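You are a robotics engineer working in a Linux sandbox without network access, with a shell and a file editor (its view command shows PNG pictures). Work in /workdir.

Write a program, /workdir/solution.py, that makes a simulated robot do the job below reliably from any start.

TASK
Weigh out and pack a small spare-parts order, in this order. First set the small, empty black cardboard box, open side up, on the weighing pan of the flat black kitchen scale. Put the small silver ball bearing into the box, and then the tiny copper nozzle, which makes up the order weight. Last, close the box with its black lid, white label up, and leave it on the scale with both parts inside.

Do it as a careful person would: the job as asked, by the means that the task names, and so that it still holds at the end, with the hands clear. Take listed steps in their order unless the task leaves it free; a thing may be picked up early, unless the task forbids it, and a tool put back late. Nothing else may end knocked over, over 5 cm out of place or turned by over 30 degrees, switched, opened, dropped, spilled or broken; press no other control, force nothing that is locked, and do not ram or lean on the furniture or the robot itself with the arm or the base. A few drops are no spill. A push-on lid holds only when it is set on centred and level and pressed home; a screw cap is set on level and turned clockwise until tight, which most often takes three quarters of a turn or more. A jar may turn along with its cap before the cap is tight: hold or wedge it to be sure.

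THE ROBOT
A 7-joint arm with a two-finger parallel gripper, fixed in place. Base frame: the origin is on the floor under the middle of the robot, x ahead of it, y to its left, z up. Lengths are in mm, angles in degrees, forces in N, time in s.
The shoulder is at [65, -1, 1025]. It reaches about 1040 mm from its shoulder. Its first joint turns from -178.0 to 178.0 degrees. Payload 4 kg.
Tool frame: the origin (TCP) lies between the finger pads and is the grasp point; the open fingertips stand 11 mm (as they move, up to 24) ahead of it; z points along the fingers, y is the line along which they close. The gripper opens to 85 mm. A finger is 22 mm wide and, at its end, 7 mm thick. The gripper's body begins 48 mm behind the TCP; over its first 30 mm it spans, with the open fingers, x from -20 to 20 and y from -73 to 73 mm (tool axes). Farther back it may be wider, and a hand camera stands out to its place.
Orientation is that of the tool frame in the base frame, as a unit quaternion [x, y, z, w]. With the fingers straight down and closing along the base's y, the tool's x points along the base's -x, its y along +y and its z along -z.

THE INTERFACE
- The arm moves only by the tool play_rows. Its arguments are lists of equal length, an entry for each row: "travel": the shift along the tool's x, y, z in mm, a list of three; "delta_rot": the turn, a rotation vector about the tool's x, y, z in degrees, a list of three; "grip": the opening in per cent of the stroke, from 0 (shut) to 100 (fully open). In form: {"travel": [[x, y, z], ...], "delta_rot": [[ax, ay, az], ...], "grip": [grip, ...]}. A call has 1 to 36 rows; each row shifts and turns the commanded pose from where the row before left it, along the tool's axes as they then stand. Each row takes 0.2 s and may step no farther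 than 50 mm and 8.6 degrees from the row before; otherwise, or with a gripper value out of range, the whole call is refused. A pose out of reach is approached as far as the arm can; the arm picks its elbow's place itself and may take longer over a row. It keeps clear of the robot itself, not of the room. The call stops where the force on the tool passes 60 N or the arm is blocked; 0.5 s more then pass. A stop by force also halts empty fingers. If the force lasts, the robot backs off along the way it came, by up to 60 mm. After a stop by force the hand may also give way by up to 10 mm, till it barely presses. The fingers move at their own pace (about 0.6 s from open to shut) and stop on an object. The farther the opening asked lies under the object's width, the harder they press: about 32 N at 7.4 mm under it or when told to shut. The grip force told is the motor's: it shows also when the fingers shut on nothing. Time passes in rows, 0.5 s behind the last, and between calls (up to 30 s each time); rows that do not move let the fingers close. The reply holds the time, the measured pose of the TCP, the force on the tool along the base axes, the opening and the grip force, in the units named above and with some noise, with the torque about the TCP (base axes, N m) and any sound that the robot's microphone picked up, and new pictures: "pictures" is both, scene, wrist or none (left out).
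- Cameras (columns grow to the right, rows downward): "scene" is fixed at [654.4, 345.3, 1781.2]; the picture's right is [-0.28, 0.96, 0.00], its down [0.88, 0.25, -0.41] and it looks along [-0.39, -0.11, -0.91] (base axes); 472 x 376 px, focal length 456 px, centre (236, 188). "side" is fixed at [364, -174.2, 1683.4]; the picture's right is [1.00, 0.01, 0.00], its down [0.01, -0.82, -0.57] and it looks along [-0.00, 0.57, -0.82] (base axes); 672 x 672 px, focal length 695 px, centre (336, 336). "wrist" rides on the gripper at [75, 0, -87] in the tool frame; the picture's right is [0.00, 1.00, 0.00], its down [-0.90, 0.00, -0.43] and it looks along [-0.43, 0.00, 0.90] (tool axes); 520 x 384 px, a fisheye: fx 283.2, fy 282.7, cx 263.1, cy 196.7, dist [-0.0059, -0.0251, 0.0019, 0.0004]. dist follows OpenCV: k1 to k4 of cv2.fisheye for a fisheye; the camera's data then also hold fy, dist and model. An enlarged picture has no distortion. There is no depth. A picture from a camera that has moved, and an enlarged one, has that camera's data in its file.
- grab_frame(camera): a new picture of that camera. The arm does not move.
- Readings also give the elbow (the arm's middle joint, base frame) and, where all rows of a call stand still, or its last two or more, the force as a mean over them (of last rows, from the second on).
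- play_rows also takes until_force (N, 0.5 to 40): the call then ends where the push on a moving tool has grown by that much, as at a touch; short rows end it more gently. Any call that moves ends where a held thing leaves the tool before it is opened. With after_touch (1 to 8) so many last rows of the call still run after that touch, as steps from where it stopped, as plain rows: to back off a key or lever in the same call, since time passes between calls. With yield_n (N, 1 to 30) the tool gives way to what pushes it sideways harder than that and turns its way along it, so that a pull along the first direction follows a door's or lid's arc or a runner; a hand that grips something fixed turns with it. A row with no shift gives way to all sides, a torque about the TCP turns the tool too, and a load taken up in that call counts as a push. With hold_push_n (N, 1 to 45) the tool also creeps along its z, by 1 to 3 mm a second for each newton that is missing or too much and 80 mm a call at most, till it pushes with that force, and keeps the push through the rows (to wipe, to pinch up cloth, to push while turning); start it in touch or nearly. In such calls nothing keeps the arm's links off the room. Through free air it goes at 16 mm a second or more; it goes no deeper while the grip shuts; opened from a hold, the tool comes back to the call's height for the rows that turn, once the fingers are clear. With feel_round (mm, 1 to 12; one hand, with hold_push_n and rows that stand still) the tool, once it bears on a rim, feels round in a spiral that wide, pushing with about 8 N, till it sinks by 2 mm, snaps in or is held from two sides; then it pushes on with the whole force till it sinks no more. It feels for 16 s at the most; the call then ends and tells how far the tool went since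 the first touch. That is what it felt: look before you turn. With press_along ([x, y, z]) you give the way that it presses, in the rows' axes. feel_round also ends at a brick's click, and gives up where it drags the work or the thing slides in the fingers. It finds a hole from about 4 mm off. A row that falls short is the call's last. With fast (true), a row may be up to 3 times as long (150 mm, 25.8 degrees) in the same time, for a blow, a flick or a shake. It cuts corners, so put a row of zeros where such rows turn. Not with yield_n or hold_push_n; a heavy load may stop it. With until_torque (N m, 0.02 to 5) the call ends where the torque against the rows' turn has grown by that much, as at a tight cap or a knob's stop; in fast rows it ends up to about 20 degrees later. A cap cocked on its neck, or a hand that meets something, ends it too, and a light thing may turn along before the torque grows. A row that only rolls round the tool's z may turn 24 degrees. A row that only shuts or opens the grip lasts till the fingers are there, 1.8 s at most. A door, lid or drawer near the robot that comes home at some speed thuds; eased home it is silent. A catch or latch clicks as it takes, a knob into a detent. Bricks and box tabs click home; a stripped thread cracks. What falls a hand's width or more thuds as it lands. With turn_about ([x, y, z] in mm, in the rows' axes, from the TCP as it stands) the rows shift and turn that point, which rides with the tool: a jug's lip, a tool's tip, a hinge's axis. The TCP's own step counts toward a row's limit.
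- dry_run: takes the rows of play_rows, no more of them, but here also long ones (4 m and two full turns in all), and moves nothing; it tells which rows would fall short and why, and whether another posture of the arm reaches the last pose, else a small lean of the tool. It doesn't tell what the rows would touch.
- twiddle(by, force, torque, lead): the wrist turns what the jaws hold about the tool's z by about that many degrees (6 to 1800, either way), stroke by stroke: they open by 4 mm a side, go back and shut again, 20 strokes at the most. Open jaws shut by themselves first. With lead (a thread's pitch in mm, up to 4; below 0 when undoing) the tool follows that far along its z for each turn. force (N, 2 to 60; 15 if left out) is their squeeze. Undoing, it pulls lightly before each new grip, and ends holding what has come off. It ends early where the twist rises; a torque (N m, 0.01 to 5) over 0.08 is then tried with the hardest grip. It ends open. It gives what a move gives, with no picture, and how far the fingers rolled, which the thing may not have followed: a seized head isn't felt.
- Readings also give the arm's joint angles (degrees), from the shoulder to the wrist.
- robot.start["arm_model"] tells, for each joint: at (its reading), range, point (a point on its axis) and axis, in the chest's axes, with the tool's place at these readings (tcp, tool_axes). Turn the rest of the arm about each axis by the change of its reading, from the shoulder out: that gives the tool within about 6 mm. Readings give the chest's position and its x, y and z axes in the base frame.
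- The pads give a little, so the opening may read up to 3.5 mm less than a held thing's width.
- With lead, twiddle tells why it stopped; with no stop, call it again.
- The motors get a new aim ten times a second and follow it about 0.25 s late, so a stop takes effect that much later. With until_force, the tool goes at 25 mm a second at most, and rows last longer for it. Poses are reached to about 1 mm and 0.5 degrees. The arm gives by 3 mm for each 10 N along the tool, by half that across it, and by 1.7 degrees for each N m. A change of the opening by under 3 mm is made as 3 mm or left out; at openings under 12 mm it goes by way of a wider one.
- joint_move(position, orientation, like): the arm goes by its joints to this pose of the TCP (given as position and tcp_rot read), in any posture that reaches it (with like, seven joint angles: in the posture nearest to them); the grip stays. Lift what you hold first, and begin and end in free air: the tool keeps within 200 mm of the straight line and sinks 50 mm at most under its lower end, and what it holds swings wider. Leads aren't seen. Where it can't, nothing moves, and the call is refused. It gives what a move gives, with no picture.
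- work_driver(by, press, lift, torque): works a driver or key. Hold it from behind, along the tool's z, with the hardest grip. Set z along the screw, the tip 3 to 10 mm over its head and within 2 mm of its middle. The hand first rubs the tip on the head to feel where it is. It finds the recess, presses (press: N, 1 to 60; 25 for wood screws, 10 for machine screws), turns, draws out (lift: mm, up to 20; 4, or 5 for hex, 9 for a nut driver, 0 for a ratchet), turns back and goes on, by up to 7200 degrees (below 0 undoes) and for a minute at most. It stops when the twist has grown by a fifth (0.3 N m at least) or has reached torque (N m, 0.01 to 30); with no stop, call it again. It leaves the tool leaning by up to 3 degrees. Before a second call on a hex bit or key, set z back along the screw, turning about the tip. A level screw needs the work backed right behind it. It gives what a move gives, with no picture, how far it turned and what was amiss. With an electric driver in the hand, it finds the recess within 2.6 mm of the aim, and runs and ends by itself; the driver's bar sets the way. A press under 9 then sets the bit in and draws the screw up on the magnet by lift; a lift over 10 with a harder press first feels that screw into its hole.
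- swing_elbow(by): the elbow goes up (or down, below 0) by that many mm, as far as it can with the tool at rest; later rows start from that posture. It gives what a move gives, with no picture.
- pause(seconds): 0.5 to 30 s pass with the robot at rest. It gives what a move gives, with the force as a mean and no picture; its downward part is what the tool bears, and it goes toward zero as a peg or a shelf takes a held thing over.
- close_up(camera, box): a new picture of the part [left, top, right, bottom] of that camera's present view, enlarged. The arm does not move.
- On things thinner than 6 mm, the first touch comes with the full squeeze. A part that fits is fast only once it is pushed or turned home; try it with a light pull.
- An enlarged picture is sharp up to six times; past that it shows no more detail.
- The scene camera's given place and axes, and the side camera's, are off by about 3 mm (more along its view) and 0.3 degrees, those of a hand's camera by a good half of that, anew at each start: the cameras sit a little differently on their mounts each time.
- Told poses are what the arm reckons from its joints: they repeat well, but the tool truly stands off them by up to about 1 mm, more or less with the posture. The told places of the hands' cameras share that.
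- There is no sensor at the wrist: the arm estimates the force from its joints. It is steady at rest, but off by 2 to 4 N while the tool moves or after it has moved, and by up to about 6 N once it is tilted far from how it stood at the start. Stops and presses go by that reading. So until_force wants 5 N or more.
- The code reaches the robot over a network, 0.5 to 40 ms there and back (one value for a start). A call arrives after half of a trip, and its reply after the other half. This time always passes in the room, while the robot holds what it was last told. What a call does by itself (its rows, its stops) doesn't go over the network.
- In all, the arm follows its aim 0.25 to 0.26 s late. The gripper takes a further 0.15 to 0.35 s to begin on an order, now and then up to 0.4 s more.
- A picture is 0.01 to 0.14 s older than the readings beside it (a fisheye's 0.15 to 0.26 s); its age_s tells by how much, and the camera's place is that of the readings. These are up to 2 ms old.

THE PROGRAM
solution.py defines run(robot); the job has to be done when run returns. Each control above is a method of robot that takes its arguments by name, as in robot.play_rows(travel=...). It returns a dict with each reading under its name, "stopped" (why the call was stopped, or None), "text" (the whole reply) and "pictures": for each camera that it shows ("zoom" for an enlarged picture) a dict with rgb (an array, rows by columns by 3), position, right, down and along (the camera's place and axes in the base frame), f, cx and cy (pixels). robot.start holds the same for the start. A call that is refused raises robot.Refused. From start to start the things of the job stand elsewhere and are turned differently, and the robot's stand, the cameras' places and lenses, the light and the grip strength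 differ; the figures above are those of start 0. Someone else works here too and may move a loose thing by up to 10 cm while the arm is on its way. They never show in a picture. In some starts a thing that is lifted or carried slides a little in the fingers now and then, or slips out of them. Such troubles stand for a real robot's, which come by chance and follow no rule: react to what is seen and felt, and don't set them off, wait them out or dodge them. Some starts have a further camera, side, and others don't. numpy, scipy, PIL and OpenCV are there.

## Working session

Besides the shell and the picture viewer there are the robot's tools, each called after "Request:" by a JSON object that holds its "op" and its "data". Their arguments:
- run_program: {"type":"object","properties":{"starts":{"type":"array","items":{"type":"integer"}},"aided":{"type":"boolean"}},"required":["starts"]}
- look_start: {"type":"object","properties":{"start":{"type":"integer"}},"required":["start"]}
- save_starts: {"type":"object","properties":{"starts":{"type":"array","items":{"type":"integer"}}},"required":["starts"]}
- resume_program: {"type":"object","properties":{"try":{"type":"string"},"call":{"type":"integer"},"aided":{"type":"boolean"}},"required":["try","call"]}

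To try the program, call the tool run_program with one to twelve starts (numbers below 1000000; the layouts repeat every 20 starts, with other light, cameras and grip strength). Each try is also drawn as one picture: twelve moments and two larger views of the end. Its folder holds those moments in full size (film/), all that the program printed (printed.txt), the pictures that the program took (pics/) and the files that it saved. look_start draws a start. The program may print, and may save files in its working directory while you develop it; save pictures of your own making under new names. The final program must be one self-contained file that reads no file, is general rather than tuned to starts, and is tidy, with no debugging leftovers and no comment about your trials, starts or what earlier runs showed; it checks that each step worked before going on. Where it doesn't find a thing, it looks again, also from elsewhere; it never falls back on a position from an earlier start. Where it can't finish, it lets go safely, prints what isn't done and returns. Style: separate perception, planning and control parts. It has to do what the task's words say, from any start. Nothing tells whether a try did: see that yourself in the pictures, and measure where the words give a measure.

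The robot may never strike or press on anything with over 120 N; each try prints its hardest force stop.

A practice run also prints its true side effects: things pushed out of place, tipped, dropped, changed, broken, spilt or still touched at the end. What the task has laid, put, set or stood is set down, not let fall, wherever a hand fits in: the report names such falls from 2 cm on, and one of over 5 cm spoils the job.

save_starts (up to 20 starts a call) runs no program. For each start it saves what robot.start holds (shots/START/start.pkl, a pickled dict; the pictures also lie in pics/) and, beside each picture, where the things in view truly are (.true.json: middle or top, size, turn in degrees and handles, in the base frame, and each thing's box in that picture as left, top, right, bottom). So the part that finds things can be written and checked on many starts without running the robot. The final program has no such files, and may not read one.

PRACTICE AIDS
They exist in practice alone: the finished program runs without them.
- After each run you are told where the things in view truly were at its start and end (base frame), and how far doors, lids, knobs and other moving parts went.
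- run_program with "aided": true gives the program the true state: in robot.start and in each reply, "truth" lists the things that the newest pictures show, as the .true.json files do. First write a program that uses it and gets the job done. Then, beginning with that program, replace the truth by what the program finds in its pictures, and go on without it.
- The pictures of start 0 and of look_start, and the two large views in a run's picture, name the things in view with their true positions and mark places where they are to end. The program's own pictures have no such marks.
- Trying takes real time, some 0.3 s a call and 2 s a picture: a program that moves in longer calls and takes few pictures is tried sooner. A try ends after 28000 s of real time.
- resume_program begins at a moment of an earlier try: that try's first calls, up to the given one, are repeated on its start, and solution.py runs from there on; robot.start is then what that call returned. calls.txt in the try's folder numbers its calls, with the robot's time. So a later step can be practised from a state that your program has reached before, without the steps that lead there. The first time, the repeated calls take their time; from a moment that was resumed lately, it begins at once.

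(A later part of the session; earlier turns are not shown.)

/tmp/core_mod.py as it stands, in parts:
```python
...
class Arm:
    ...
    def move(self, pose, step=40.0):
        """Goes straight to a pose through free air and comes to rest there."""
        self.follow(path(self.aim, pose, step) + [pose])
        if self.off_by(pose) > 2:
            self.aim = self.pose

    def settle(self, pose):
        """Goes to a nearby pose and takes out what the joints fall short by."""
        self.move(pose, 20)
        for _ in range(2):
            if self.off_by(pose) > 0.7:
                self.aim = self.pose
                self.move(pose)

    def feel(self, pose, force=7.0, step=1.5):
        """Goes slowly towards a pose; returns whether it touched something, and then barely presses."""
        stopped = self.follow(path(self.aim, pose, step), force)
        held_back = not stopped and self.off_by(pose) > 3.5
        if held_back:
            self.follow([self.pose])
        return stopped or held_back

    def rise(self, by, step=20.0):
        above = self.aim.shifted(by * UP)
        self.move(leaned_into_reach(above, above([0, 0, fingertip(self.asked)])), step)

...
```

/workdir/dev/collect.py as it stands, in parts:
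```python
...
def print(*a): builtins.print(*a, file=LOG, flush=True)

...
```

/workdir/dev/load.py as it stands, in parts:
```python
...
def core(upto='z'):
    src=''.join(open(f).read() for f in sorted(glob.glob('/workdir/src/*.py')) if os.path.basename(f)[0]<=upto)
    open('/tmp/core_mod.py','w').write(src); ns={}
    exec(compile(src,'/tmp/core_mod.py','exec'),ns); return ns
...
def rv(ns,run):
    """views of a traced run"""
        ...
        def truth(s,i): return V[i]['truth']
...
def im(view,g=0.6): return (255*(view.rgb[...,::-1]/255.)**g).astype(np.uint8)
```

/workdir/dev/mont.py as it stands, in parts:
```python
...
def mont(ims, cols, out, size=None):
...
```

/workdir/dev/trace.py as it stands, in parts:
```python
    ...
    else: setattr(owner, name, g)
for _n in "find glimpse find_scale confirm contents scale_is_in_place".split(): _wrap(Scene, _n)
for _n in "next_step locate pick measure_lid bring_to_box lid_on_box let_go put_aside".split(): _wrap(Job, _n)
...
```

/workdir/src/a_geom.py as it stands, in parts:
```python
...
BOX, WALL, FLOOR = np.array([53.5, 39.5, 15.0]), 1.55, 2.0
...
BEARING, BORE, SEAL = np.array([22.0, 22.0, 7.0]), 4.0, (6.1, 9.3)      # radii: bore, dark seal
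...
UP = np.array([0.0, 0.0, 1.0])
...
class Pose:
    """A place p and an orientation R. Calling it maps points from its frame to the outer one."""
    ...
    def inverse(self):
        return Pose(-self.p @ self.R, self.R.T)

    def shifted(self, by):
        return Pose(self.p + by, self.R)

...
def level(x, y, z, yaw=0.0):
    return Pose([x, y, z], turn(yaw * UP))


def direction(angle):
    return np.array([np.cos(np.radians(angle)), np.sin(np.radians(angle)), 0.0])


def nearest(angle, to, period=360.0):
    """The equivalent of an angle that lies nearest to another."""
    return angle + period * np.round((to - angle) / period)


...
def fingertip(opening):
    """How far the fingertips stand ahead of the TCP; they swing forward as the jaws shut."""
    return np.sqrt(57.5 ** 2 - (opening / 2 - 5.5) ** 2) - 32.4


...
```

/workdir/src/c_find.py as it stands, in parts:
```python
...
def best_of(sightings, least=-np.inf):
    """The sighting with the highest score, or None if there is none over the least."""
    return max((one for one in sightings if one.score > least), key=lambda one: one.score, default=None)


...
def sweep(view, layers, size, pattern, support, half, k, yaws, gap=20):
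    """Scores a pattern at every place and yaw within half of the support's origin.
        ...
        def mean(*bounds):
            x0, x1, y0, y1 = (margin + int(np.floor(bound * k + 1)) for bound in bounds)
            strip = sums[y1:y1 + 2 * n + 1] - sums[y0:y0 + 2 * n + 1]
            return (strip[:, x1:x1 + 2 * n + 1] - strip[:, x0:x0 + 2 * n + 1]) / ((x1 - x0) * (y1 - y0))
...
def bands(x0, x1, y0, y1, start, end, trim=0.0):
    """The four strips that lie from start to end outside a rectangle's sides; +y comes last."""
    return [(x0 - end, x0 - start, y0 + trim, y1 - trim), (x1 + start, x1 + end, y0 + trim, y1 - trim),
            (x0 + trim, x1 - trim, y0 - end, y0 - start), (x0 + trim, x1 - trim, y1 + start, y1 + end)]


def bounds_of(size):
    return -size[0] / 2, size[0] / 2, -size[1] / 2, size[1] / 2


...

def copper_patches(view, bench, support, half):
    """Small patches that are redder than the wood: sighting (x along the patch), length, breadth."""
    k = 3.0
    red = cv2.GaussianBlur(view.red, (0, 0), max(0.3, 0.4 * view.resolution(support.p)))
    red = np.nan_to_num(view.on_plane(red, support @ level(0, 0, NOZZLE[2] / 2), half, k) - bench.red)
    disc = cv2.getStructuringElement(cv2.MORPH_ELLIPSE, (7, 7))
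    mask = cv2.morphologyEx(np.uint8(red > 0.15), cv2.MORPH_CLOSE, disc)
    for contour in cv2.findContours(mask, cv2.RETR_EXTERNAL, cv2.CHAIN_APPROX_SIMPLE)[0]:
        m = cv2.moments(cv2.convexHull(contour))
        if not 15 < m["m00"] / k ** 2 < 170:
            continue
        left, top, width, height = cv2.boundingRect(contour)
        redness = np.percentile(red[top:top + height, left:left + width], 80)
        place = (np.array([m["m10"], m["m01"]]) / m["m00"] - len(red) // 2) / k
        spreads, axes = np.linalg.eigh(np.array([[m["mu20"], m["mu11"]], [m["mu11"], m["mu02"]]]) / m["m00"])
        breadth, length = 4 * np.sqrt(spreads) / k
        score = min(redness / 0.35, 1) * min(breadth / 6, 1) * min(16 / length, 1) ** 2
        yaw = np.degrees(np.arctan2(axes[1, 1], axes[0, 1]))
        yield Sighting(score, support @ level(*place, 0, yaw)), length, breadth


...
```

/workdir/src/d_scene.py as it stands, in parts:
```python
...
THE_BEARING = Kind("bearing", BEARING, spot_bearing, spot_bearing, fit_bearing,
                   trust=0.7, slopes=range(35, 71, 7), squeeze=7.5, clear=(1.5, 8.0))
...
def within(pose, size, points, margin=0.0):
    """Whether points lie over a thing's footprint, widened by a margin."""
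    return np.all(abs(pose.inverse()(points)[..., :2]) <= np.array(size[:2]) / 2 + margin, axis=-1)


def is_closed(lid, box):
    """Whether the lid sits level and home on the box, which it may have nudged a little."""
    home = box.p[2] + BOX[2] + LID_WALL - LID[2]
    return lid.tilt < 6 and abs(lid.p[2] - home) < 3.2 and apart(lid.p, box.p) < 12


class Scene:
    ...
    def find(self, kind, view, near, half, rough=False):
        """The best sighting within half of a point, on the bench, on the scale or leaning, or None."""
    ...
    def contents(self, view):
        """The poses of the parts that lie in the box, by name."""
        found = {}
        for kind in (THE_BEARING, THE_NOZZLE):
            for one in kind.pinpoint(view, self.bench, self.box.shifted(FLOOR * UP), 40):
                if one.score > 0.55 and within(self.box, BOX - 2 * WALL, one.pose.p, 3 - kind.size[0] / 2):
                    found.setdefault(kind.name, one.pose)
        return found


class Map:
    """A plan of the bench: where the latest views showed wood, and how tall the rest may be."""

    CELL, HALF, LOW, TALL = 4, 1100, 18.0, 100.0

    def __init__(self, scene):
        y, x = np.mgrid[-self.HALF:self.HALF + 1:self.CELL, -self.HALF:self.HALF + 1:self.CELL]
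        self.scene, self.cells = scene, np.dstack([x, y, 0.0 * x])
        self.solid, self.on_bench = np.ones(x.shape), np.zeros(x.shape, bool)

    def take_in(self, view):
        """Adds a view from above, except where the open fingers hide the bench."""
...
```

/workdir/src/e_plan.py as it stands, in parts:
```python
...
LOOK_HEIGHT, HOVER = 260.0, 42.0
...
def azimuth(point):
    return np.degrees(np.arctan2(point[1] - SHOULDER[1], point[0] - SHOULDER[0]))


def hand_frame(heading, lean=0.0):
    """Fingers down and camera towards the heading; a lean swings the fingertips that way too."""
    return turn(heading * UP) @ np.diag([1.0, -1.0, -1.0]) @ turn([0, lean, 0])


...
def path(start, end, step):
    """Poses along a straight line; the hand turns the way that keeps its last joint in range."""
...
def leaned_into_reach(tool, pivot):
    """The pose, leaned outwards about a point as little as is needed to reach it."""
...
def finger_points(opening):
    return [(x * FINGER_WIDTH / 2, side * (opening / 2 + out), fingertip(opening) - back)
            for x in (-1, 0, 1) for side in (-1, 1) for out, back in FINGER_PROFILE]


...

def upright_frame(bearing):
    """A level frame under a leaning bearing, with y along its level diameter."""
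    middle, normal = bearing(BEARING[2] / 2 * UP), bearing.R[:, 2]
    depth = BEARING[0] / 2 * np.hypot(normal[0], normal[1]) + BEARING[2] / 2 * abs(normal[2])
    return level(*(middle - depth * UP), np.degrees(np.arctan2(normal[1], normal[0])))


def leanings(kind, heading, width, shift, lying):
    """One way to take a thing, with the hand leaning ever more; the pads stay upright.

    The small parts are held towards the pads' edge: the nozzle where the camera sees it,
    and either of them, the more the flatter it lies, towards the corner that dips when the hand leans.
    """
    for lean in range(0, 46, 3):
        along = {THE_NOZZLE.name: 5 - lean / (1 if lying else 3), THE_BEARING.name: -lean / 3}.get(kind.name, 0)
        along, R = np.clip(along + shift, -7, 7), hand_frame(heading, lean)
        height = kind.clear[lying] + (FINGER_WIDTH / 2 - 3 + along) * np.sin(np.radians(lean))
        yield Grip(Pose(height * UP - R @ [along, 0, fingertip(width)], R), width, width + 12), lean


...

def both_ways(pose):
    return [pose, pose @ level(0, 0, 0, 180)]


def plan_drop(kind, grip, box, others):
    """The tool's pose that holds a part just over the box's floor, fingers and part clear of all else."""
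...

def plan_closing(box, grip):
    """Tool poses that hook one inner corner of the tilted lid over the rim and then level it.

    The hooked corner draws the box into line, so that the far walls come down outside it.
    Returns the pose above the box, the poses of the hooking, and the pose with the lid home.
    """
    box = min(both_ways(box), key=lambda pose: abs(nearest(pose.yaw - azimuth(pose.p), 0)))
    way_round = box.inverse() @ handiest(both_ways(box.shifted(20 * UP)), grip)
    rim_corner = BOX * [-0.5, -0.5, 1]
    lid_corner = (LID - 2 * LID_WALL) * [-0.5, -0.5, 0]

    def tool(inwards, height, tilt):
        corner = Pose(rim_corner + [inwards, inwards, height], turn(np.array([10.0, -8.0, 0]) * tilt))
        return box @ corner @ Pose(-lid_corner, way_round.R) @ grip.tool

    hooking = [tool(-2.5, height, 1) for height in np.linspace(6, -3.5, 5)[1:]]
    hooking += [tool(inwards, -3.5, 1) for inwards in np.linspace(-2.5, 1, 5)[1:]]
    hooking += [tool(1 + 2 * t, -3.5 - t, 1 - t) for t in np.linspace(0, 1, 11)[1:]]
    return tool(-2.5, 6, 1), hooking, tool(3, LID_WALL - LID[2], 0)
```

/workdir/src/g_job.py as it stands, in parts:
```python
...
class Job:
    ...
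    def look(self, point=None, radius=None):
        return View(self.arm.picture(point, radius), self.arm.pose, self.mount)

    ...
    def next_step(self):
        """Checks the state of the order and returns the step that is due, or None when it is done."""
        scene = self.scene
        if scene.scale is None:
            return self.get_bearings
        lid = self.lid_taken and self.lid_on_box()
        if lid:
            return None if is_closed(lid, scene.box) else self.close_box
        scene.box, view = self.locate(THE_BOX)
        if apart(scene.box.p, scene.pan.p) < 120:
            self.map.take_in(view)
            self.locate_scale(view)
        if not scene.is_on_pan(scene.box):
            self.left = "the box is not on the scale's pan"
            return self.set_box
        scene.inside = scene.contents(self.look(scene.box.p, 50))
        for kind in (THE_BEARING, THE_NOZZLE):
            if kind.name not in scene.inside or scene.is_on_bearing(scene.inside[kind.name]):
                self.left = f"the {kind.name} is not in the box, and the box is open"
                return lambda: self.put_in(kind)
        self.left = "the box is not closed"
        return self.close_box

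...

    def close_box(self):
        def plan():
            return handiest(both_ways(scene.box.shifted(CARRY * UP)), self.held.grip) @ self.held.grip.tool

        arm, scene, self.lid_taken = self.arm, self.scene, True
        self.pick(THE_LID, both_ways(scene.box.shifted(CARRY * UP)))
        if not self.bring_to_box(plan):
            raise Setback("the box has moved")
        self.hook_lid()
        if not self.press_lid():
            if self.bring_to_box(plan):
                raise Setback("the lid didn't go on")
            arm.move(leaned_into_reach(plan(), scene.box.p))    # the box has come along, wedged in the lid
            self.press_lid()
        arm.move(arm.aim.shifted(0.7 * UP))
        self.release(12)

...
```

```bash
cd /workdir && sed -n '/#6[0-9] /,$p' runs/033_start512/log.txt | cut -c1-210 | head -90; cat runs/033_start512/printed.txt
```

```text
   #61 play_ n4 [438.7 543.4 950.3 y135.0 t0.1] w14.4/0.0 F[0.6, 0.9, 1.5] j3=-29.7 j4=33.5 t79.5 stopped in row 4: the held thing left the tool; th 
   #62 play_ n1 [438.8 543.4 950.3 y135.0 t0.1] w27.6/0.0 F[0.7, 0.6, 1.3] j3=-29.7 j4=33.5 t80.6  
   #63 play_ n4 [438.3 543.5 992.1 y135.0 t0.1] w27.6/0.0 F[-1.1, 0.4, 3.6] j3=-29.1 j4=24.2 t81.9  
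let_go() -> None 0.0s
   #64 play_ n15 [424.6 520.4 1029.0 y55.1 t25.3] w85.2/0.1 F[-0.3, -1.8, -0.2] j3=-16.8 j4=76.8 t85.5  
find( box V24 [442.2 545.2 896.9] 16 True) -> 0.97[441.8 545.6 897.6 y45.0 t0.0] 0.1s TRUE [443.0, 545.0, 905.0] y-135.0 t0 foot898.0
find( box V25 [441.8 545.6 897.6] 12) -> 0.98[442.1 545.4 896.5 y45.1 t0.0] 0.8s TRUE [443.0, 545.0, 905.0] y-135.0 t0 foot898.0
locate( box) -> ([442.1 545.4 896.5 y45.1 t0.0],V24) 0.9s TRUE [443.0, 545.0, 905.0] y-135.0 t0 foot898.0
find_scale( V24 [428.4 530.2 879.6] 110) -> True 0.2s
contents( V26) -> {} 0.0s
next_step() -> <lambda> 1.2s
   #68 play_ n2 [422.1 518.3 1029.1 y55.1 t25.3] w85.2/0.0 F[0.1, -1.3, 1.6] j3=-16.8 j4=77.5 t87.7  
find( bearing V27 [438.8 543.4 925.8] 16 True) -> 0.92[432.2 550.0 904.4 y8.4 t42.0] 0.2s TRUE [435.0, 548.0, 910.0] y-121.0 t39 foot899.0
find( bearing V28 [432.2 550.  904.4] 12) -> 1.00[432.2 549.3 906.6 y8.2 t38.5] 0.2s TRUE [435.0, 548.0, 910.0] y-121.0 t39 foot899.0
locate( bearing) -> ([432.2 549.3 906.6 y8.2 t38.5],V27) 0.4s TRUE [435.0, 548.0, 910.0] y-121.0 t39 foot899.0
plan_grip(bearing [433.9 547.9 899.8 y-39.1 t0.0] arr(2700, 3) 897.64 () True ()) -> grip[0.0 6.0 31.8 y90.0 t0.0]w22.0 0.1s TRUE [435.0, 548.0, 910.0] y-121.0 t39 foot899.0
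   #71 play_ n5 [437.5 552.7 973.7 y50.9 t0.2] w34.4/0.0 F[0.3, -0.8, 0.3] j3=-10.4 j4=26.0 t90.0  
   #72 play_ n3 [437.5 552.3 951.3 y50.9 t0.1] w34.4/0.1 F[-0.1, -1.0, -0.6] j3=-10.5 j4=30.6 t91.1  
   #73 play_ n5 [438.3 552.7 931.5 y50.9 t0.1] w34.4/0.1 F[0.3, -0.6, 1.2] j3=-10.5 j4=33.9 t92.7  
   #74 play_ n1 [437.2 552.1 931.6 y50.9 t0.1] w14.4/0.2 F[1.7, -0.9, 1.4] j3=-10.5 j4=34.3 t93.6  
   #75 play_ n1 [437.2 552.1 931.6 y50.9 t0.0] w34.4/0.2 F[1.5, -0.6, 1.1] j3=-10.5 j4=34.3 t94.7  
pick( bearing) RAISED Setback the fingers missed the bearing TRUE [436.0, 547.0, 911.0] y-123.0 t55 foot899.0
   #76 play_ n4 [438.1 552.4 973.8 y50.9 t0.1] w34.4/0.0 F[-0.7, 0.0, 0.9] j3=-10.2 j4=25.5 t96.1  
let_go() -> None 0.0s
   #77 play_ n5 [424.4 520.7 1029.2 y55.1 t25.4] w84.8/0.2 F[0.2, -0.2, 1.7] j3=-15.2 j4=77.0 t97.8  
find( box V29 [442.1 545.4 896.5] 16 True) -> 0.97[446.5 542.8 897.6 y48.0 t0.0] 0.1s TRUE [448.0, 542.0, 905.0] y-132.0 t0 foot898.0
find( box V30 [446.5 542.8 897.6] 12) -> 0.94[446.2 542.7 896.7 y47.9 t0.0] 0.8s TRUE [448.0, 542.0, 905.0] y-132.0 t0 foot898.0
locate( box) -> ([446.2 542.7 896.7 y47.9 t0.0],V29) 1.0s TRUE [448.0, 542.0, 905.0] y-132.0 t0 foot898.0
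find_scale( V29 [428.4 530.2 879.6] 110) -> True 0.2s
contents( V31) -> {} 0.0s
next_step() -> <lambda> 1.2s
   #81 play_ n2 [415.1 524.3 1029.2 y55.6 t25.3] w84.8/0.1 F[-1.7, -1.9, -0.4] j3=-15.3 j4=77.4 t100.0  
find( bearing V32 [432.2 549.3 906.6] 16 True) -> 0.89[432.3 550.0 907.2 y16.2 t56.0] 0.1s TRUE [436.0, 547.0, 911.0] y-123.0 t55 foot899.0
find( bearing V33 [432.3 550.  907.2] 12) -> 1.00[432.6 548.8 908.3 y16.8 t54.3] 0.2s TRUE [436.0, 547.0, 911.0] y-123.0 t55 foot899.0
locate( bearing) -> ([432.6 548.8 908.3 y16.8 t54.3],V32) 0.3s TRUE [436.0, 547.0, 911.0] y-123.0 t55 foot899.0
plan_grip(bearing [434.8 547.1 899.4 y-38.4 t0.0] arr(2712, 3) 897.64 () True ([437.7 552.6 931.6 y50.9 t0.0])) -> grip[0.0 0.0 31.8 y90.0 t0.0]w22.0 0.1s TRUE [436.0, 547.0, 911.0] y-123.0 t55 foot899.0
   #84 play_ n5 [434.0 547.0 973.4 y51.3 t0.1] w26.8/0.1 F[-0.1, -0.4, 0.1] j3=-8.6 j4=29.6 t102.2  
   #85 play_ n3 [435.0 546.4 950.9 y51.4 t0.1] w26.8/0.1 F[0.1, 2.1, 1.2] j3=-8.7 j4=34.1 t103.3  
   #86 play_ n2 [434.6 548.1 951.5 y51.4 t0.1] w26.8/0.2 F[0.4, 0.6, -0.1] j3=-8.6 j4=33.5 t104.2  
   #87 play_ n2 [435.1 547.0 951.6 y52.0 t0.3] w26.8/0.1 F[-0.2, 1.4, -0.1] j3=-8.5 j4=33.0 t105.2  
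   #88 play_ n5 [434.9 546.7 931.3 y52.0 t0.3] w26.8/0.1 F[1.0, 0.0, 1.7] j3=-8.5 j4=36.4 t106.7  
   #89 play_ n1 [434.9 546.7 931.3 y52.0 t0.3] w14.8/0.0 F[1.0, 0.2, 1.8] j3=-8.5 j4=36.5 t107.8  
   #90 play_ n1 [434.9 546.7 931.3 y52.0 t0.3] w26.8/0.1 F[1.1, -0.1, 2.0] j3=-8.5 j4=36.5 t109.0  
pick( bearing) RAISED Setback the fingers missed the bearing TRUE [437.0, 546.0, 911.0] y-122.0 t54 foot899.0
   #91 play_ n4 [434.6 547.1 973.4 y52.0 t0.3] w26.8/0.1 F[0.8, -0.2, 0.7] j3=-8.3 j4=28.6 t110.3  
let_go() -> None 0.0s
   #92 play_ n5 [428.5 517.6 1029.6 y54.9 t25.6] w85.2/0.0 F[0.8, -0.4, 0.2] j3=-11.1 j4=77.4 t112.0  
find( box V34 [446.2 542.7 896.7] 16 True) -> 0.89[448.4 541.4 897.6 y48.0 t0.0] 0.1s TRUE [449.0, 541.0, 905.0] y-130.0 t0 foot898.0
find( box V35 [448.4 541.4 897.6] 12) -> 0.94[447.3 541.3 896.7 y49.8 t0.0] 0.8s TRUE [449.0, 541.0, 905.0] y-130.0 t0 foot898.0
locate( box) -> ([447.3 541.3 896.7 y49.8 t0.0],V34) 0.9s TRUE [449.0, 541.0, 905.0] y-130.0 t0 foot898.0
find_scale( V34 [430.2 532.  879.6] 110) -> True 0.2s
contents( V36) -> {} 0.0s
next_step() -> <lambda> 1.1s
   #96 play_ n2 [415.8 523.2 1028.6 y55.9 t25.5] w85.2/0.0 F[-1.7, -1.8, 0.0] j3=-11.4 j4=78.0 t114.1  
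find( bearing V37 [432.6 548.8 908.3] 16 True) -> 0.91[433.6 548.0 906.7 y16.3 t56.0] 0.1s TRUE [437.0, 546.0, 911.0] y-122.0 t54 foot899.0
find( bearing V38 [433.6 548.  906.7] 12) -> 1.00[434.0 547.3 908.0 y16.2 t54.1] 0.2s TRUE [437.0, 546.0, 911.0] y-122.0 t54 foot899.0
locate( bearing) -> ([434.0 547.3 908.0 y16.2 t54.1],V37) 0.3s TRUE [437.0, 546.0, 911.0] y-122.0 t54 foot899.0
plan_grip(bearing [436.2 545.6 899.1 y-37.5 t0.0] arr(2690, 3) 897.64 () True ([437.7 552.6 931.6 y50.9 t0.0],[434.8 547.1 931.2 y51.6 t0.0])) -> grip[6.0 -0.0 31.8 y180.0 t0.0]w22.0 0.1s TRUE [437.0, 546.0, 91
   #99 play_ n16 [440.8 541.2 973.3 y142.8 t0.5] w27.6/0.0 F[0.2, -1.8, 0.8] j3=-26.0 j4=28.1 t118.4  
   #100 play_ n3 [440.4 540.9 951.2 y142.7 t0.5] w27.6/0.1 F[0.1, -1.5, 1.4] j3=-26.0 j4=32.9 t119.5  
   #101 play_ n2 [441.7 542.5 950.6 y142.7 t0.3] w27.6/0.2 F[-0.2, -1.0, -0.3] j3=-26.2 j4=34.1 t120.5  
   #102 play_ n2 [440.4 542.2 951.4 y142.2 t0.2] w27.6/0.1 F[-0.3, 0.1, 0.1] j3=-26.2 j4=33.2 t121.4  
   #103 play_ n5 [440.8 542.9 935.7 y142.2 t0.6] w27.6/0.2 F[-0.9, 2.5, 7.8] j3=-26.2 j4=36.6 t122.9  
   #104 play_ n1 [440.8 542.8 936.2 y142.2 t0.7] w27.6/0.0 F[0.4, 0.4, 2.1] j3=-26.3 j4=36.8 t123.7  
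pick( bearing) RAISED Setback the fingers met something on the way to the bearing TRUE [438.0, 546.0, 911.0] y-123.0 t54 foot899.0
   #105 play_ n4 [440.7 543.1 977.6 y142.2 t0.5] w27.6/0.0 F[-0.6, 0.2, 0.5] j3=-25.9 j4=28.6 t125.0  
let_go() -> None 0.0s
   #106 play_ n16 [429.4 516.7 1029.1 y54.3 t25.3] w85.2/0.0 F[0.4, -2.2, 1.7] j3=-11.2 j4=77.1 t128.7  
find( box V39 [447.3 541.3 896.7] 16 True) -> 0.94[448.7 542.2 897.6 y51.0 t0.0] 0.1s TRUE [450.0, 542.0, 905.0] y-130.0 t0 foot898.0
find( box V40 [448.7 542.2 897.6] 12) -> 0.94[448.1 542.2 896.8 y49.7 t0.0] 0.8s TRUE [450.0, 542.0, 905.0] y-130.0 t0 foot898.0
locate( box) -> ([448.1 542.2 896.8 y49.7 t0.0],V39) 1.0s TRUE [450.0, 542.0, 905.0] y-130.0 t0 foot898.0
find_scale( V39 [428.4 530.2 879.6] 110) -> True 0.2s
contents( V41) -> {} 0.0s
next_step() -> <lambda> 1.2s
   #110 play_ n2 [416.6 522.7 1029.4 y55.4 t25.3] w85.2/0.1 F[0.6, -1.5, 1.4] j3=-11.4 j4=77.5 t131.0  
find( bearing V42 [434.  547.3 908. ] 16 True) -> 0.91[434.0 548.7 907.0 y16.3 t56.0] 0.1s TRUE [438.0, 546.0, 911.0] y-123.0 t54 foot899.0
find( bearing V43 [434.  548.7 907. ] 12) -> 1.00[434.5 548.2 908.3 y15.6 t53.7] 0.1s TRUE [438.0, 546.0, 911.0] y-123.0 t54 foot899.0
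locate( bearing) -> ([434.5 548.2 908.3 y15.6 t53.7],V42) 0.3s TRUE [438.0, 546.0, 911.0] y-123.0 t54 foot899.0
plan_grip(bearing [436.7 546.5 899.5 y-38.5 t0.0] arr(2703, 3) 897.64 () True ([437.7 552.6 931.6 y50.9 t0.0],[434.8 547.1 931.2 y51.6 t0.0],[441.0 541.9 930.9 y142.5 t0.0])) -> grip[0.0 0.0 31.8 y120.0 t0.0]w2
   #113 play_ n8 [436.3 546.7 973.3 y81.4 t0.3] w26.8/0.1 F[0.0, -0.5, 0.6] j3=-14.3 j4=28.4 t133.8  
   #114 play_ n3 [436.5 546.8 951.7 y81.2 t0.3] w26.8/0.1 F[0.3, 0.6, 0.0] j3=-14.3 j4=32.9 t134.9  
   #115 play_ n5 [436.2 546.9 936.1 y81.2 t0.2] w27.2/0.7 F[-0.6, 0.0, 7.2] j3=-14.4 j4=35.8 t136.5  
   #116 play_ n1 [436.2 546.9 936.4 y81.2 t0.3] w26.8/0.2 F[-0.3, 0.8, 2.6] j3=-14.3 j4=35.3 t137.2  
pick( bearing) RAISED Setback the fingers met something on the way to the bearing TRUE [438.0, 546.0, 911.0] y-123.0 t54 foot899.0
   #117 play_ n4 [435.9 547.3 978.6 y81.4 t0.3] w26.8/0.1 F[-1.4, 1.0, -0.5] j3=-14.0 j4=26.9 t138.6  
let_go() -> None 0.0s
   #118 play_ n8 [430.4 517.4 1029.5 y54.2 t25.1] w85.2/0.0 F[0.8, -2.2, -0.2] j3=-11.2 j4=76.5 t140.7  
find( box V44 [448.1 542.2 896.8] 16 True) -> 0.90[448.1 542.2 897.6 y51.0 t0.0] 0.1s TRUE [450.0, 542.0, 905.0] y-130.0 t0 foot898.0
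find( box V45 [448.1 542.2 897.6] 12) -> 0.93[448.0 541.9 896.5 y49.8 t0.0] 0.9s TRUE [450.0, 542.0, 905.0] y-130.0 t0 foot898.0
locate( box) -> ([448.0 541.9 896.5 y49.8 t0.0],V44) 1.0s TRUE [450.0, 542.0, 905.0] y-130.0 t0 foot898.0
Trying again: the thing slipped out of the fingers.
Trying again: the fingers missed the bearing.
Trying again: the fingers missed the bearing.
Trying again: the fingers met something on the way to the bearing.
Trying again: the fingers met something on the way to the bearing.
Trying again: the fingers missed the bearing.
Trying again: the fingers missed the bearing.
Not done: the bearing is not in the box, and the box is open (the bearing was not found).
```

```bash
cd /workdir && grep -n "bearing V" runs/033_start512/log.txt | cut -c1-170 | sed -n '14,40p'; cat dev/mont.py; python3 - <<'E'
import sys; sys.path.insert(0,'dev')
from load import *
ns=core(); V=rv(ns,'033_start512'); print(len(V))
for i in range(24,len(V)):
    t=V.truth(i).get('ball bearing'); print(i,t['centre'],t['tilt'],V[i].rgb.shape, end=' | ')
E
```

```text
128:find( bearing V33 [432.3 550.  907.2] 12) -> 1.00[432.6 548.8 908.3 y16.8 t54.3] 0.2s TRUE [436.0, 547.0, 911.0] y-123.0 t55 foot899.0
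149:find( bearing V37 [432.6 548.8 908.3] 16 True) -> 0.91[433.6 548.0 906.7 y16.3 t56.0] 0.1s TRUE [437.0, 546.0, 911.0] y-122.0 t54 foot899.0
150:find( bearing V38 [433.6 548.  906.7] 12) -> 1.00[434.0 547.3 908.0 y16.2 t54.1] 0.2s TRUE [437.0, 546.0, 911.0] y-122.0 t54 foot899.0
170:find( bearing V42 [434.  547.3 908. ] 16 True) -> 0.91[434.0 548.7 907.0 y16.3 t56.0] 0.1s TRUE [438.0, 546.0, 911.0] y-123.0 t54 foot899.0
171:find( bearing V43 [434.  548.7 907. ] 12) -> 1.00[434.5 548.2 908.3 y15.6 t53.7] 0.1s TRUE [438.0, 546.0, 911.0] y-123.0 t54 foot899.0
189:find( bearing V47 [434.5 548.2 908.3] 16 True) -> 0.90[434.3 548.8 906.7 y16.3 t56.0] 0.1s TRUE [438.0, 546.0, 911.0] y-124.0 t54 foot899.0
190:find( bearing V48 [434.3 548.8 906.7] 12) -> 1.00[434.5 548.3 908.3 y15.0 t53.3] 0.1s TRUE [438.0, 546.0, 911.0] y-124.0 t54 foot899.0
209:find( bearing V52 [434.5 548.3 908.3] 16 True) -> None 0.1s TRUE [439.0, 544.0, 911.0] y-116.0 t66 foot898.0
210:find( bearing V52 [434.5 548.3 908.3] 120 True) -> None 2.9s TRUE [439.0, 544.0, 911.0] y-116.0 t66 foot898.0
219:glimpse( bearing V53) -> None 0.3s TRUE [439.0, 544.0, 911.0] y-116.0 t66 foot898.0
220:glimpse( bearing V54) -> None 0.3s TRUE [439.0, 544.0, 911.0] y-116.0 t66 foot898.0
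221:glimpse( bearing V55) -> None 0.3s TRUE [439.0, 544.0, 911.0] y-116.0 t66 foot898.0
222:glimpse( bearing V56) -> None 0.2s TRUE [439.0, 544.0, 911.0] y-116.0 t66 foot898.0
223:glimpse( bearing V57) -> None 0.3s TRUE [439.0, 544.0, 911.0] y-116.0 t66 foot898.0
224:glimpse( bearing V58) -> None 0.2s TRUE [439.0, 544.0, 911.0] y-116.0 t66 foot898.0
226:find( bearing V59 [441.1 543.  897.6] 16 True) -> 0.75[435.5 546.1 907.6 y21.9 t63.0] 0.1s TRUE [439.0, 544.0, 911.0] y-116.0 t66 foot898.0
227:find( bearing V60 [435.5 546.1 907.6] 12) -> 1.00[435.2 546.0 909.8 y26.0 t66.2] 0.1s TRUE [439.0, 544.0, 911.0] y-116.0 t66 foot898.0
248:find( bearing V64 [435.2 546.  909.8] 16 True) -> None 0.1s TRUE [440.0, 540.0, 911.0] y-103.0 t90 foot898.0
249:find( bearing V64 [435.2 546.  909.8] 120 True) -> None 2.8s TRUE [440.0, 540.0, 911.0] y-103.0 t90 foot898.0
258:glimpse( bearing V65) -> None 0.2s TRUE [440.0, 540.0, 911.0] y-103.0 t90 foot898.0
259:glimpse( bearing V66) -> None 0.2s TRUE [440.0, 540.0, 911.0] y-103.0 t90 foot898.0
260:glimpse( bearing V67) -> None 0.2s TRUE [440.0, 540.0, 911.0] y-103.0 t90 foot898.0
261:glimpse( bearing V68) -> None 0.2s TRUE [440.0, 540.0, 911.0] y-103.0 t90 foot898.0
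262:glimpse( bearing V69) -> None 0.2s TRUE [440.0, 540.0, 911.0] y-103.0 t90 foot898.0
263:glimpse( bearing V70) -> None 0.2s TRUE [440.0, 540.0, 911.0] y-103.0 t90 foot898.0
265:find( bearing V71 [441.1 543.  897.6] 16 True) -> None 0.1s TRUE [440.0, 540.0, 911.0] y-103.0 t90 foot898.0
266:find( bearing V71 [441.1 543.  897.6] 120 True) -> None 2.8s TRUE [440.0, 540.0, 911.0] y-103.0 t90 foot898.0
import sys, cv2, numpy as np
def mont(ims, cols, out, size=None):
    if size is None:
        h=max(i.shape[0] for i in ims); w=max(i.shape[1] for i in ims)
    else: w,h=size
    T=[]
    for i in ims:
        if i.ndim==2: i=cv2.cvtColor(i,cv2.COLOR_GRAY2BGR)
        if size is not None:
            k=min(w/i.shape[1],h/i.shape[0]); i=cv2.resize(i,None,fx=k,fy=k,interpolation=cv2.INTER_AREA)[:h,:w]
        t=np.zeros((h,w,3),np.uint8); t[:i.shape[0],:i.shape[1]]=i; T.append(t)
    while len(T)%cols: T.append(np.zeros((h,w,3),np.uint8))
    cv2.imwrite(out,np.vstack([np.hstack(T[r:r+cols]) for r in range(0,len(T),cols)]))
if __name__=='__main__':
    out,cols=sys.argv[1],int(sys.argv[2])
    fs=sys.argv[3:]; size=None; g=1
    while fs[0].startswith('-'):
        if fs[0][1]=='s': size=(int(fs[0][2:]),)*2
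        if fs[0][1]=='g': g=float(fs[0][2:])
        fs=fs[1:]
    mont([(255*(cv2.imread(f)/255.)**g).astype(np.uint8) for f in fs],cols,out,size)
85
24 [435.0, 548.0, 910.0] 39 (520, 520, 3) | 25 [435.0, 548.0, 910.0] 39 (520, 520, 3) | 26 [435.0, 548.0, 910.0] 39 (520, 520, 3) | 27 [435.0, 548.0, 910.0] 39 (520, 520, 3) | 28 [435.0, 548.0, 910.0] 39 (520, 520, 3) | 29 [436.0, 547.0, 911.0] 55 (520, 520, 3) | 30 [436.0, 547.0, 911.0] 55 (520, 520, 3) | 31 [436.0, 547.0, 911.0] 55 (520, 520, 3) | 32 [436.0, 547.0, 911.0] 55 (520, 520, 3) | 33 [436.0, 547.0, 911.0] 55 (520, 520, 3) | 34 [437.0, 546.0, 911.0] 54 (520, 520, 3) | 35 [437.0, 546.0, 911.0] 54 (520, 520, 3) | 36 [437.0, 546.0, 911.0] 54 (520, 520, 3) | 37 [437.0, 546.0, 911.0] 54 (520, 520, 3) | 38 [437.0, 546.0, 911.0] 54 (520, 520, 3) | 39 [438.0, 546.0, 911.0] 54 (520, 520, 3) | 40 [438.0, 546.0, 911.0] 54 (520, 520, 3) | 41 [438.0, 546.0, 911.0] 54 (520, 520, 3) | 42 [438.0, 546.0, 911.0] 54 (520, 520, 3) | 43 [438.0, 546.0, 911.0] 54 (520, 520, 3) | 44 [438.0, 546.0, 911.0] 54 (520, 520, 3) | 45 [438.0, 546.0, 911.0] 54 (520, 520, 3) | 46 [438.0, 546.0, 911.0] 54 (520, 520, 3) | 47 [438.0, 546.0, 911.0] 54 (520, 520, 3) | 48 [438.0, 546.0, 911.0] 54 (520, 520, 3) | 49 [439.0, 544.0, 911.0] 66 (520, 520, 3) | 50 [439.0, 544.0, 911.0] 66 (520, 520, 3) | 51 [439.0, 544.0, 911.0] 66 (520, 520, 3) | 52 [439.0, 544.0, 911.0] 66 (520, 520, 3) | 53 [439.0, 544.0, 911.0] 66 (520, 520, 3) | 54 [439.0, 544.0, 911.0] 66 (520, 520, 3) | 55 [439.0, 544.0, 911.0] 66 (520, 520, 3) | 56 [439.0, 544.0, 911.0] 66 (520, 520, 3) | 57 [439.0, 544.0, 911.0] 66 (520, 520, 3) | 58 [439.0, 544.0, 911.0] 66 (520, 520, 3) | 59 [439.0, 544.0, 911.0] 66 (520, 520, 3) | 60 [439.0, 544.0, 911.0] 66 (520, 520, 3) | 61 [440.0, 540.0, 911.0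] 90 (520, 520, 3) | 62 [440.0, 540.0, 911.0] 90 (520, 520, 3) | 63 [440.0, 540.0, 911.0] 90 (520, 520, 3) | 64 [440.0, 540.0, 911.0] 90 (520, 520, 3) | 65 [440.0, 540.0, 911.0] 90 (520, 520, 3) | 66 [440.0, 540.0, 911.0] 90 (520, 520, 3) | 67 [440.0, 540.0, 911.0] 90 (520, 520, 3) | 68 [440.0, 540.0, 911.0] 90 (520, 520, 3) | 69 [440.0, 540.0, 911.0] 90 (520, 520, 3) | 70 [440.0, 540.0, 911.0] 90 (520, 520, 3) | 71 [440.0, 540.0, 911.0] 90 (520, 520, 3) | 72 [440.0, 540.0, 911.0] 90 (520, 520, 3) | 73 [440.0, 540.0, 911.0] 90 (520, 520, 3) | 74 [440.0, 540.0, 911.0] 90 (520, 520, 3) | 75 [440.0, 540.0, 911.0] 90 (520, 520, 3) | 76 [440.0, 540.0, 911.0] 90 (520, 520, 3) | 77 [440.0, 540.0, 911.0] 90 (520, 520, 3) | 78 [440.0, 540.0, 911.0] 90 (520, 520, 3) | 79 [440.0, 540.0, 911.0] 90 (520, 520, 3) | 80 [440.0, 540.0, 911.0] 90 (520, 520, 3) | 81 [440.0, 540.0, 911.0] 90 (520, 520, 3) | 82 [440.0, 540.0, 911.0] 90 (520, 520, 3) | 83 [440.0, 540.0, 911.0] 90 (520, 520, 3) | 84 [440.0, 540.0, 911.0] 90 (520, 520, 3) | 
```

```bash
cd /workdir && python3 - <<'E'
import sys; sys.path.insert(0,'dev')
from load import *
ns=core(); V=rv(ns,'033_start512')
mont([im(V[i],0.8) for i in (26,31,51,63,64,62)],3,'v/edge.png',(360,360))
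E
```

```text
(no output)
```

View /workdir/v/edge.png

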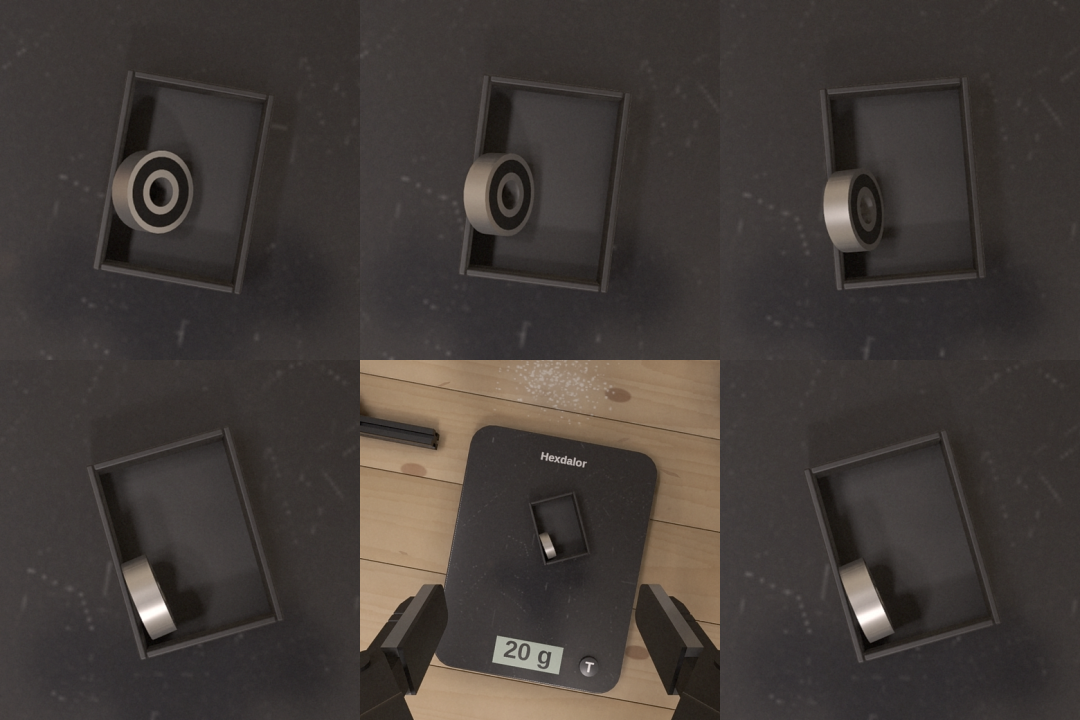

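```bash
cd /workdir && rm -rf /tmp/src_bak5 && cp -r src /tmp/src_bak5 && python3 - <<'E'
import re
def sub(f,a,b):
    s=open(f).read(); assert s.count(a)==1,(f,a,s.count(a)); open(f,'w').write(s.replace(a,b))
sub('src/c_find.py','''def copper_patches(''','''def spot_bearing_on_edge(view, support, half):
    """A bright strip on a dark ground, as long as the bearing is wide; x points across it."""
    def pattern(grey):
        inside = np.min([grey(-2.5, 2.5, y, y + 6) for y in (-9, -3, 3)], axis=0)
        return inside - np.mean([grey(*band) for band in bands(*bounds_of(size), 1, 4)], axis=0)
    size = BEARING[::-1]
    return sweep(view, [view.grey], size, pattern, support, half, 1.0, range(0, 180, 10))


def copper_patches(''')
s=open('src/e_plan.py').read()
i=s.index('def upright_frame'); j=s.index('def leanings')
up=s[i:j]; open('src/e_plan.py','w').write(s[:i]+s[j:])
sub('src/d_scene.py','def is_closed(',up+'def is_closed(')
sub('src/d_scene.py','''        return found


class Map:''','''        return found

    def standing_bearing(self, view):
        """If the bearing leans or stands on edge in the box: a frame under it, x the way that it can fall."""
        found = self.find(THE_BEARING, view, self.box.p, 20)
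        if found:
            frame = upright_frame(found.pose) if found.pose.tilt > 25 else None
        else:
            found = best_of(spot_bearing_on_edge(view, self.box.shifted(FLOOR * UP), 25), 0.5)
            frame = found and max(both_ways(found.pose), key=lambda pose: pose.inverse()(self.box.p)[0])
        return frame if frame and within(self.box, BOX, frame.p) else None


class Map:''')
bw='''def both_ways(pose):
    return [pose, pose @ level(0, 0, 0, 180)]


'''
sub('src/e_plan.py',bw,'')
sub('src/a_geom.py','def direction(angle):',bw+'def direction(angle):')
sub('src/e_plan.py','def plan_closing(','''def plan_topple(bearing, box):
    """Tool poses between which the shut fingertips pass just over the box's rim and push the bearing over."""
    tips = np.array([*bearing.p[:2], box.p[2] + BOX[2] + 2])
    tool = Pose(tips + fingertip(0) * UP, hand_frame(nearest(bearing.yaw, azimuth(tips), 90)))
    tool = leaned_into_reach(tool.shifted(HOVER * UP), tips + HOVER * UP)
    tool = tool.shifted((tips[2] - tool(finger_points(0))[:, 2].min()) * UP)
    return tool.shifted(-28 * direction(bearing.yaw)), tool


def plan_closing(''')
sub('src/g_job.py','''        scene.inside = scene.contents(self.look(scene.box.p, 50))
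''','''        view = self.look(scene.box.p, 50)
        scene.inside, standing = scene.contents(view), scene.standing_bearing(view)
        if standing:
            self.left = "the bearing doesn't lie flat in the box, and the box is open"
            return lambda: self.topple(standing)
''')
sub('src/g_job.py','''    def close_box(self):''','''    def topple(self, bearing):
        arm, (start, end) = self.arm, plan_topple(bearing, self.scene.box)
        arm.asked = 0
        arm.move(start.shifted(HOVER * UP))
        arm.settle(start)
        arm.feel(end)
        arm.rise(HOVER)

    def close_box(self):''')
E
sed -i 's/confirm contents scale_is_in_place/confirm contents standing_bearing scale_is_in_place/' dev/trace.py
cat > dev/t_stand.py <<'E'
import sys; sys.path.insert(0,'/workdir/dev')
from load import *
import time
ns=core(); Pose=ns['Pose']
def pose(x): return Pose(x[1],x[2]) if x[0]=='pose' else None
for d in sorted(sum((glob.glob(f'/workdir/runs/{p}*') for p in sys.argv[1:]),[])):
    run=os.path.basename(d); V=rv(ns,run); out=[]
    for c in pickle.load(open(d+'/scene_calls.pkl','rb')):
        if c['name']!='contents': continue
        v=V[c['args'][0][1]]
        if v.camera.R[2,2]>-0.98 or v.camera.p[2]<1130: continue
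        sc=ns['Scene'](); sc.bench=ns['Bench'](*c['bench']); sc.scale=pose(c['scale']); sc.box=pose(c['box'])
        t0=time.time(); r=sc.standing_bearing(v); t=c['truth']['ball bearing']
        e=ns['spot_bearing_on_edge'](v,sc.box.shifted(2*ns['UP']),25)[0].score
        inb=ns['within'](sc.box,ns['BOX'],np.array(t['centre']))
        out.append(f"{'in' if inb else '--'}{t['tilt']}:e{e:.2f}"+(f" STAND{(r.p[:2]-t['centre'][:2]).round()} y{r.yaw-sc.box.yaw:.0f}" if r else ""))
    print(run,' | '.join(out))
E
python3 dev/t_stand.py 032 033 034 | cut -c1-420
```

```text
032_start500 --0:e1.01 | in0:e1.00 | in0:e0.90
032_start501 --0:e1.15 | --0:e1.19 | --0:e1.20 | in0:e1.14 | in0:e1.21
032_start502 --0:e1.03 | in0:e0.96 | in0:e1.02 | in0:e0.97
032_start503 --0:e1.16 | in0:e1.15 | in0:e1.13 | in0:e1.12 | in0:e1.14
032_start504 --0:e1.16 | in0:e1.19 | in0:e1.15
032_start505 --0:e1.18 | in0:e1.16 | in0:e1.17
032_start506 --0:e1.02 | --0:e1.03 | in0:e1.02 | in0:e0.97 | in0:e0.95
032_start507 --0:e0.98 | in0:e1.04 | in0:e0.90
032_start508 --0:e1.04 | in0:e1.05 | in0:e1.03 | in0:e0.95 | in0:e1.04 | in0:e0.93 | in0:e0.94
032_start509 --0:e1.09 | in0:e1.18 | in0:e1.15
032_start510 --0:e1.17 | in0:e1.16 | in0:e1.27
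032_start511 --0:e1.14 | in0:e1.15 | in0:e1.14
033_start503 --0:e1.13 | in0:e1.15 | in0:e1.12
033_start508 --0:e1.05 | --0:e1.03 | in0:e1.09 | in0:e1.01
033_start512 --0:e0.98 | in39:e0.92 STAND[-1.  0.] y-84 | in55:e1.02 STAND[-1.  0.] y-86 | in54:e0.98 STAND[-1. -0.] y-87 | in54:e1.00 STAND[-2.  1.] y-88 | in54:e1.02 STAND[-1.  0.] y-89 | in66:e1.14 STAND[-1.  1.] y-89 | in90:e1.36 STAND[-1.  0.] y-80
033_start513 --0:e1.15 | --0:e1.16 | in0:e1.25 | in0:e1.18
033_start514 --0:e0.97 | in0:e1.03 | in0:e1.02
033_start515 --0:e0.99 | in0:e1.00 | in0:e1.09
033_start516 --0:e1.00 | --0:e1.00 | in0:e0.99 | in0:e1.00
033_start517 --0:e0.99 | in0:e0.94 | in0:e1.00
033_start518 --0:e1.09 | in0:e1.13 | in0:e1.18
033_start519 --0:e0.87 | --0:e0.92 | in0:e0.93 | in0:e0.78
033_start520 --0:e0.79 | in0:e0.78 | in0:e0.77 | in0:e0.84
033_start521 --0:e0.93 | in0:e0.92 | in0:e0.86
034_start504 --0:e1.16 | in45:e1.13 STAND[0. 1.] y90 | in43:e1.02 STAND[-0.  1.] y90 | in39:e1.21 STAND[-1.  1.] y90 | in0:e1.11 | in0:e1.19 | in0:e1.08 | in0:e1.06 | in0:e1.14 | in0:e1.13 | in0:e1.12 | in0:e1.15 | in0:e1.14 | in0:e1.14 | in0:e1.15 | in0:e1.14 | in0:e1.16 | in0:e1.18 | in0:e1.16 | in0:e1.13 | in0:e1.18 | in0:e1.13 | in0:e1.10 | in0:e1.16 | in0:e1.15 | in0:e1.17 | in0:e1.16 | in0:e1.18 | in0:e1.17 | i
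034_start505 --0:e1.19 | in180:e1.19 | in180:e1.20 | in180:e1.17 | in180:e1.20 | in180:e1.19 | in180:e1.15 | in180:e1.20 | in180:e1.19 | in180:e1.17 | in180:e1.19 | in180:e1.16 | in180:e1.17 | in180:e1.16 | in180:e1.16 | in180:e1.20 | in180:e1.15 | in180:e1.20 | in180:e1.16 | in180:e1.18 | in180:e1.13 | in180:e1.17 | in180:e1.16 | in180:e1.21 | in180:e1.16 | in180:e1.17 | in180:e1.19 | in180:e1.21 | in180:e1.21 | in1
034_start507 --0:e0.90 | in180:e0.96 | in180:e0.89 | in180:e0.92 | in180:e0.85 | in180:e0.77 | in180:e1.08 | in180:e0.99 | in180:e1.03 | in180:e0.89 | in180:e1.03 | in180:e0.84 | in180:e0.84 | in180:e1.01 | in180:e0.91 | in180:e0.96 | in180:e0.91 | in180:e1.00 | in180:e0.90 | in180:e1.01 | in180:e0.90 | in180:e0.83 | in180:e0.96 | in180:e0.90 | in180:e0.90 | in180:e0.86 | in180:e0.84 | in180:e0.88 | in180:e0.92 | in1
034_start514 --0:e0.90 | in180:e0.90 | in180:e1.00 | in180:e0.95 | in180:e0.99 | in180:e0.90 | in180:e1.01 | in180:e0.81 | in180:e0.94 | in180:e0.88 | in180:e0.91 | in180:e0.91 | in180:e0.92 | in180:e0.92 | in180:e0.88 | in180:e0.88 | in180:e0.95 | in180:e0.97 | in180:e0.88 | in180:e1.02 | in180:e0.98 | in180:e0.91 | in180:e0.88 | in180:e0.90 | in180:e0.90 | in180:e0.85 | in180:e0.96 | in180:e0.78 | in180:e0.83 | in1
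```

```bash
cd /workdir && sed -i 's/return sweep(view, \[view.grey\], size, pattern, support, half, 1.0, range(0, 180, 10))/return sweep(view, [view.grey - np.median(view.grey)], size, pattern, support, half, 1.0, range(0, 180, 10))/' src/c_find.py && python3 dev/t_stand.py 031 032 033 | cut -c1-300
```

```text
031_start300 --0:e0.27 | in0:e0.42 | in0:e0.41 | in0:e0.44 | in0:e0.44
031_start301 --0:e0.28 | --0:e0.28 | in0:e0.38 | in0:e0.40 | in0:e0.41
031_start302 --0:e0.26 | in0:e0.38 | in0:e0.42 | in0:e0.41 | in0:e0.43
031_start303 --0:e0.24 | in0:e0.45 | in0:e0.45 | in0:e0.46 | in0:e0.44
031_start305 --0:e0.28 | in0:e0.36 | in0:e0.36 | in0:e0.36
031_start308 --0:e0.30 | in0:e0.38 | in0:e0.38 | in0:e0.45 | in0:e0.46
031_start311 --0:e0.29 | --0:e0.28 | --0:e0.29 | --0:e0.28 | in0:e0.41 | in0:e0.42 | in0:e0.40
031_start316 --0:e0.31 | in0:e0.36 | in0:e0.35 | in0:e0.41 | in0:e0.40
032_start500 --0:e0.28 | in0:e0.40 | in0:e0.43
032_start501 --0:e0.28 | --0:e0.28 | --0:e0.28 | in0:e0.38 | in0:e0.43
032_start502 --0:e0.32 | in0:e0.40 | in0:e0.42 | in0:e0.40
032_start503 --0:e0.27 | in0:e0.43 | in0:e0.45 | in0:e0.43 | in0:e0.43
032_start504 --0:e0.29 | in0:e0.38 | in0:e0.41
032_start505 --0:e0.27 | in0:e0.39 | in0:e0.43
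032_start506 --0:e0.26 | --0:e0.26 | in0:e0.38 | in0:e0.37 | in0:e0.38
032_start507 --0:e0.26 | in0:e0.38 | in0:e0.39
032_start508 --0:e0.26 | in0:e0.44 | in0:e0.43 | in0:e0.42 | in0:e0.43 | in0:e0.44 | in0:e0.46
032_start509 --0:e0.30 | in0:e0.41 | in0:e0.43
032_start510 --0:e0.27 | in0:e0.44 | in0:e0.45
032_start511 --0:e0.28 | in0:e0.41 | in0:e0.46
033_start503 --0:e0.26 | in0:e0.40 | in0:e0.44
033_start508 --0:e0.25 | --0:e0.26 | in0:e0.46 | in0:e0.47
033_start512 --0:e0.29 | in39:e0.69 STAND[-1.  0.] y-84 | in55:e0.97 STAND[-1.  0.] y-86 | in54:e0.98 STAND[-1. -0.] y-87 | in54:e0.95 STAND[-2.  1.] y-88 | in54:e0.97 STAND[-1.  0.] y-89 | in66:e1.14 STAND[-1.  1.] y-89 | in90:e1.36 STAND[-1.  0.] y-80
033_start513 --0:e0.37 | --0:e0.37 | in0:e0.42 | in0:e0.43
033_start514 --0:e0.26 | in0:e0.41 | in0:e0.43
033_start515 --0:e0.28 | in0:e0.38 | in0:e0.41
033_start516 --0:e0.27 | --0:e0.27 | in0:e0.43 | in0:e0.44
033_start517 --0:e0.25 | in0:e0.37 | in0:e0.38
033_start518 --0:e0.26 | in0:e0.40 | in0:e0.44
033_start519 --0:e0.30 | --0:e0.31 | in0:e0.35 | in0:e0.37
033_start520 --0:e0.27 | in0:e0.43 | in0:e0.46 | in0:e0.46
033_start521 --0:e0.27 | in0:e0.35 | in0:e0.39
```

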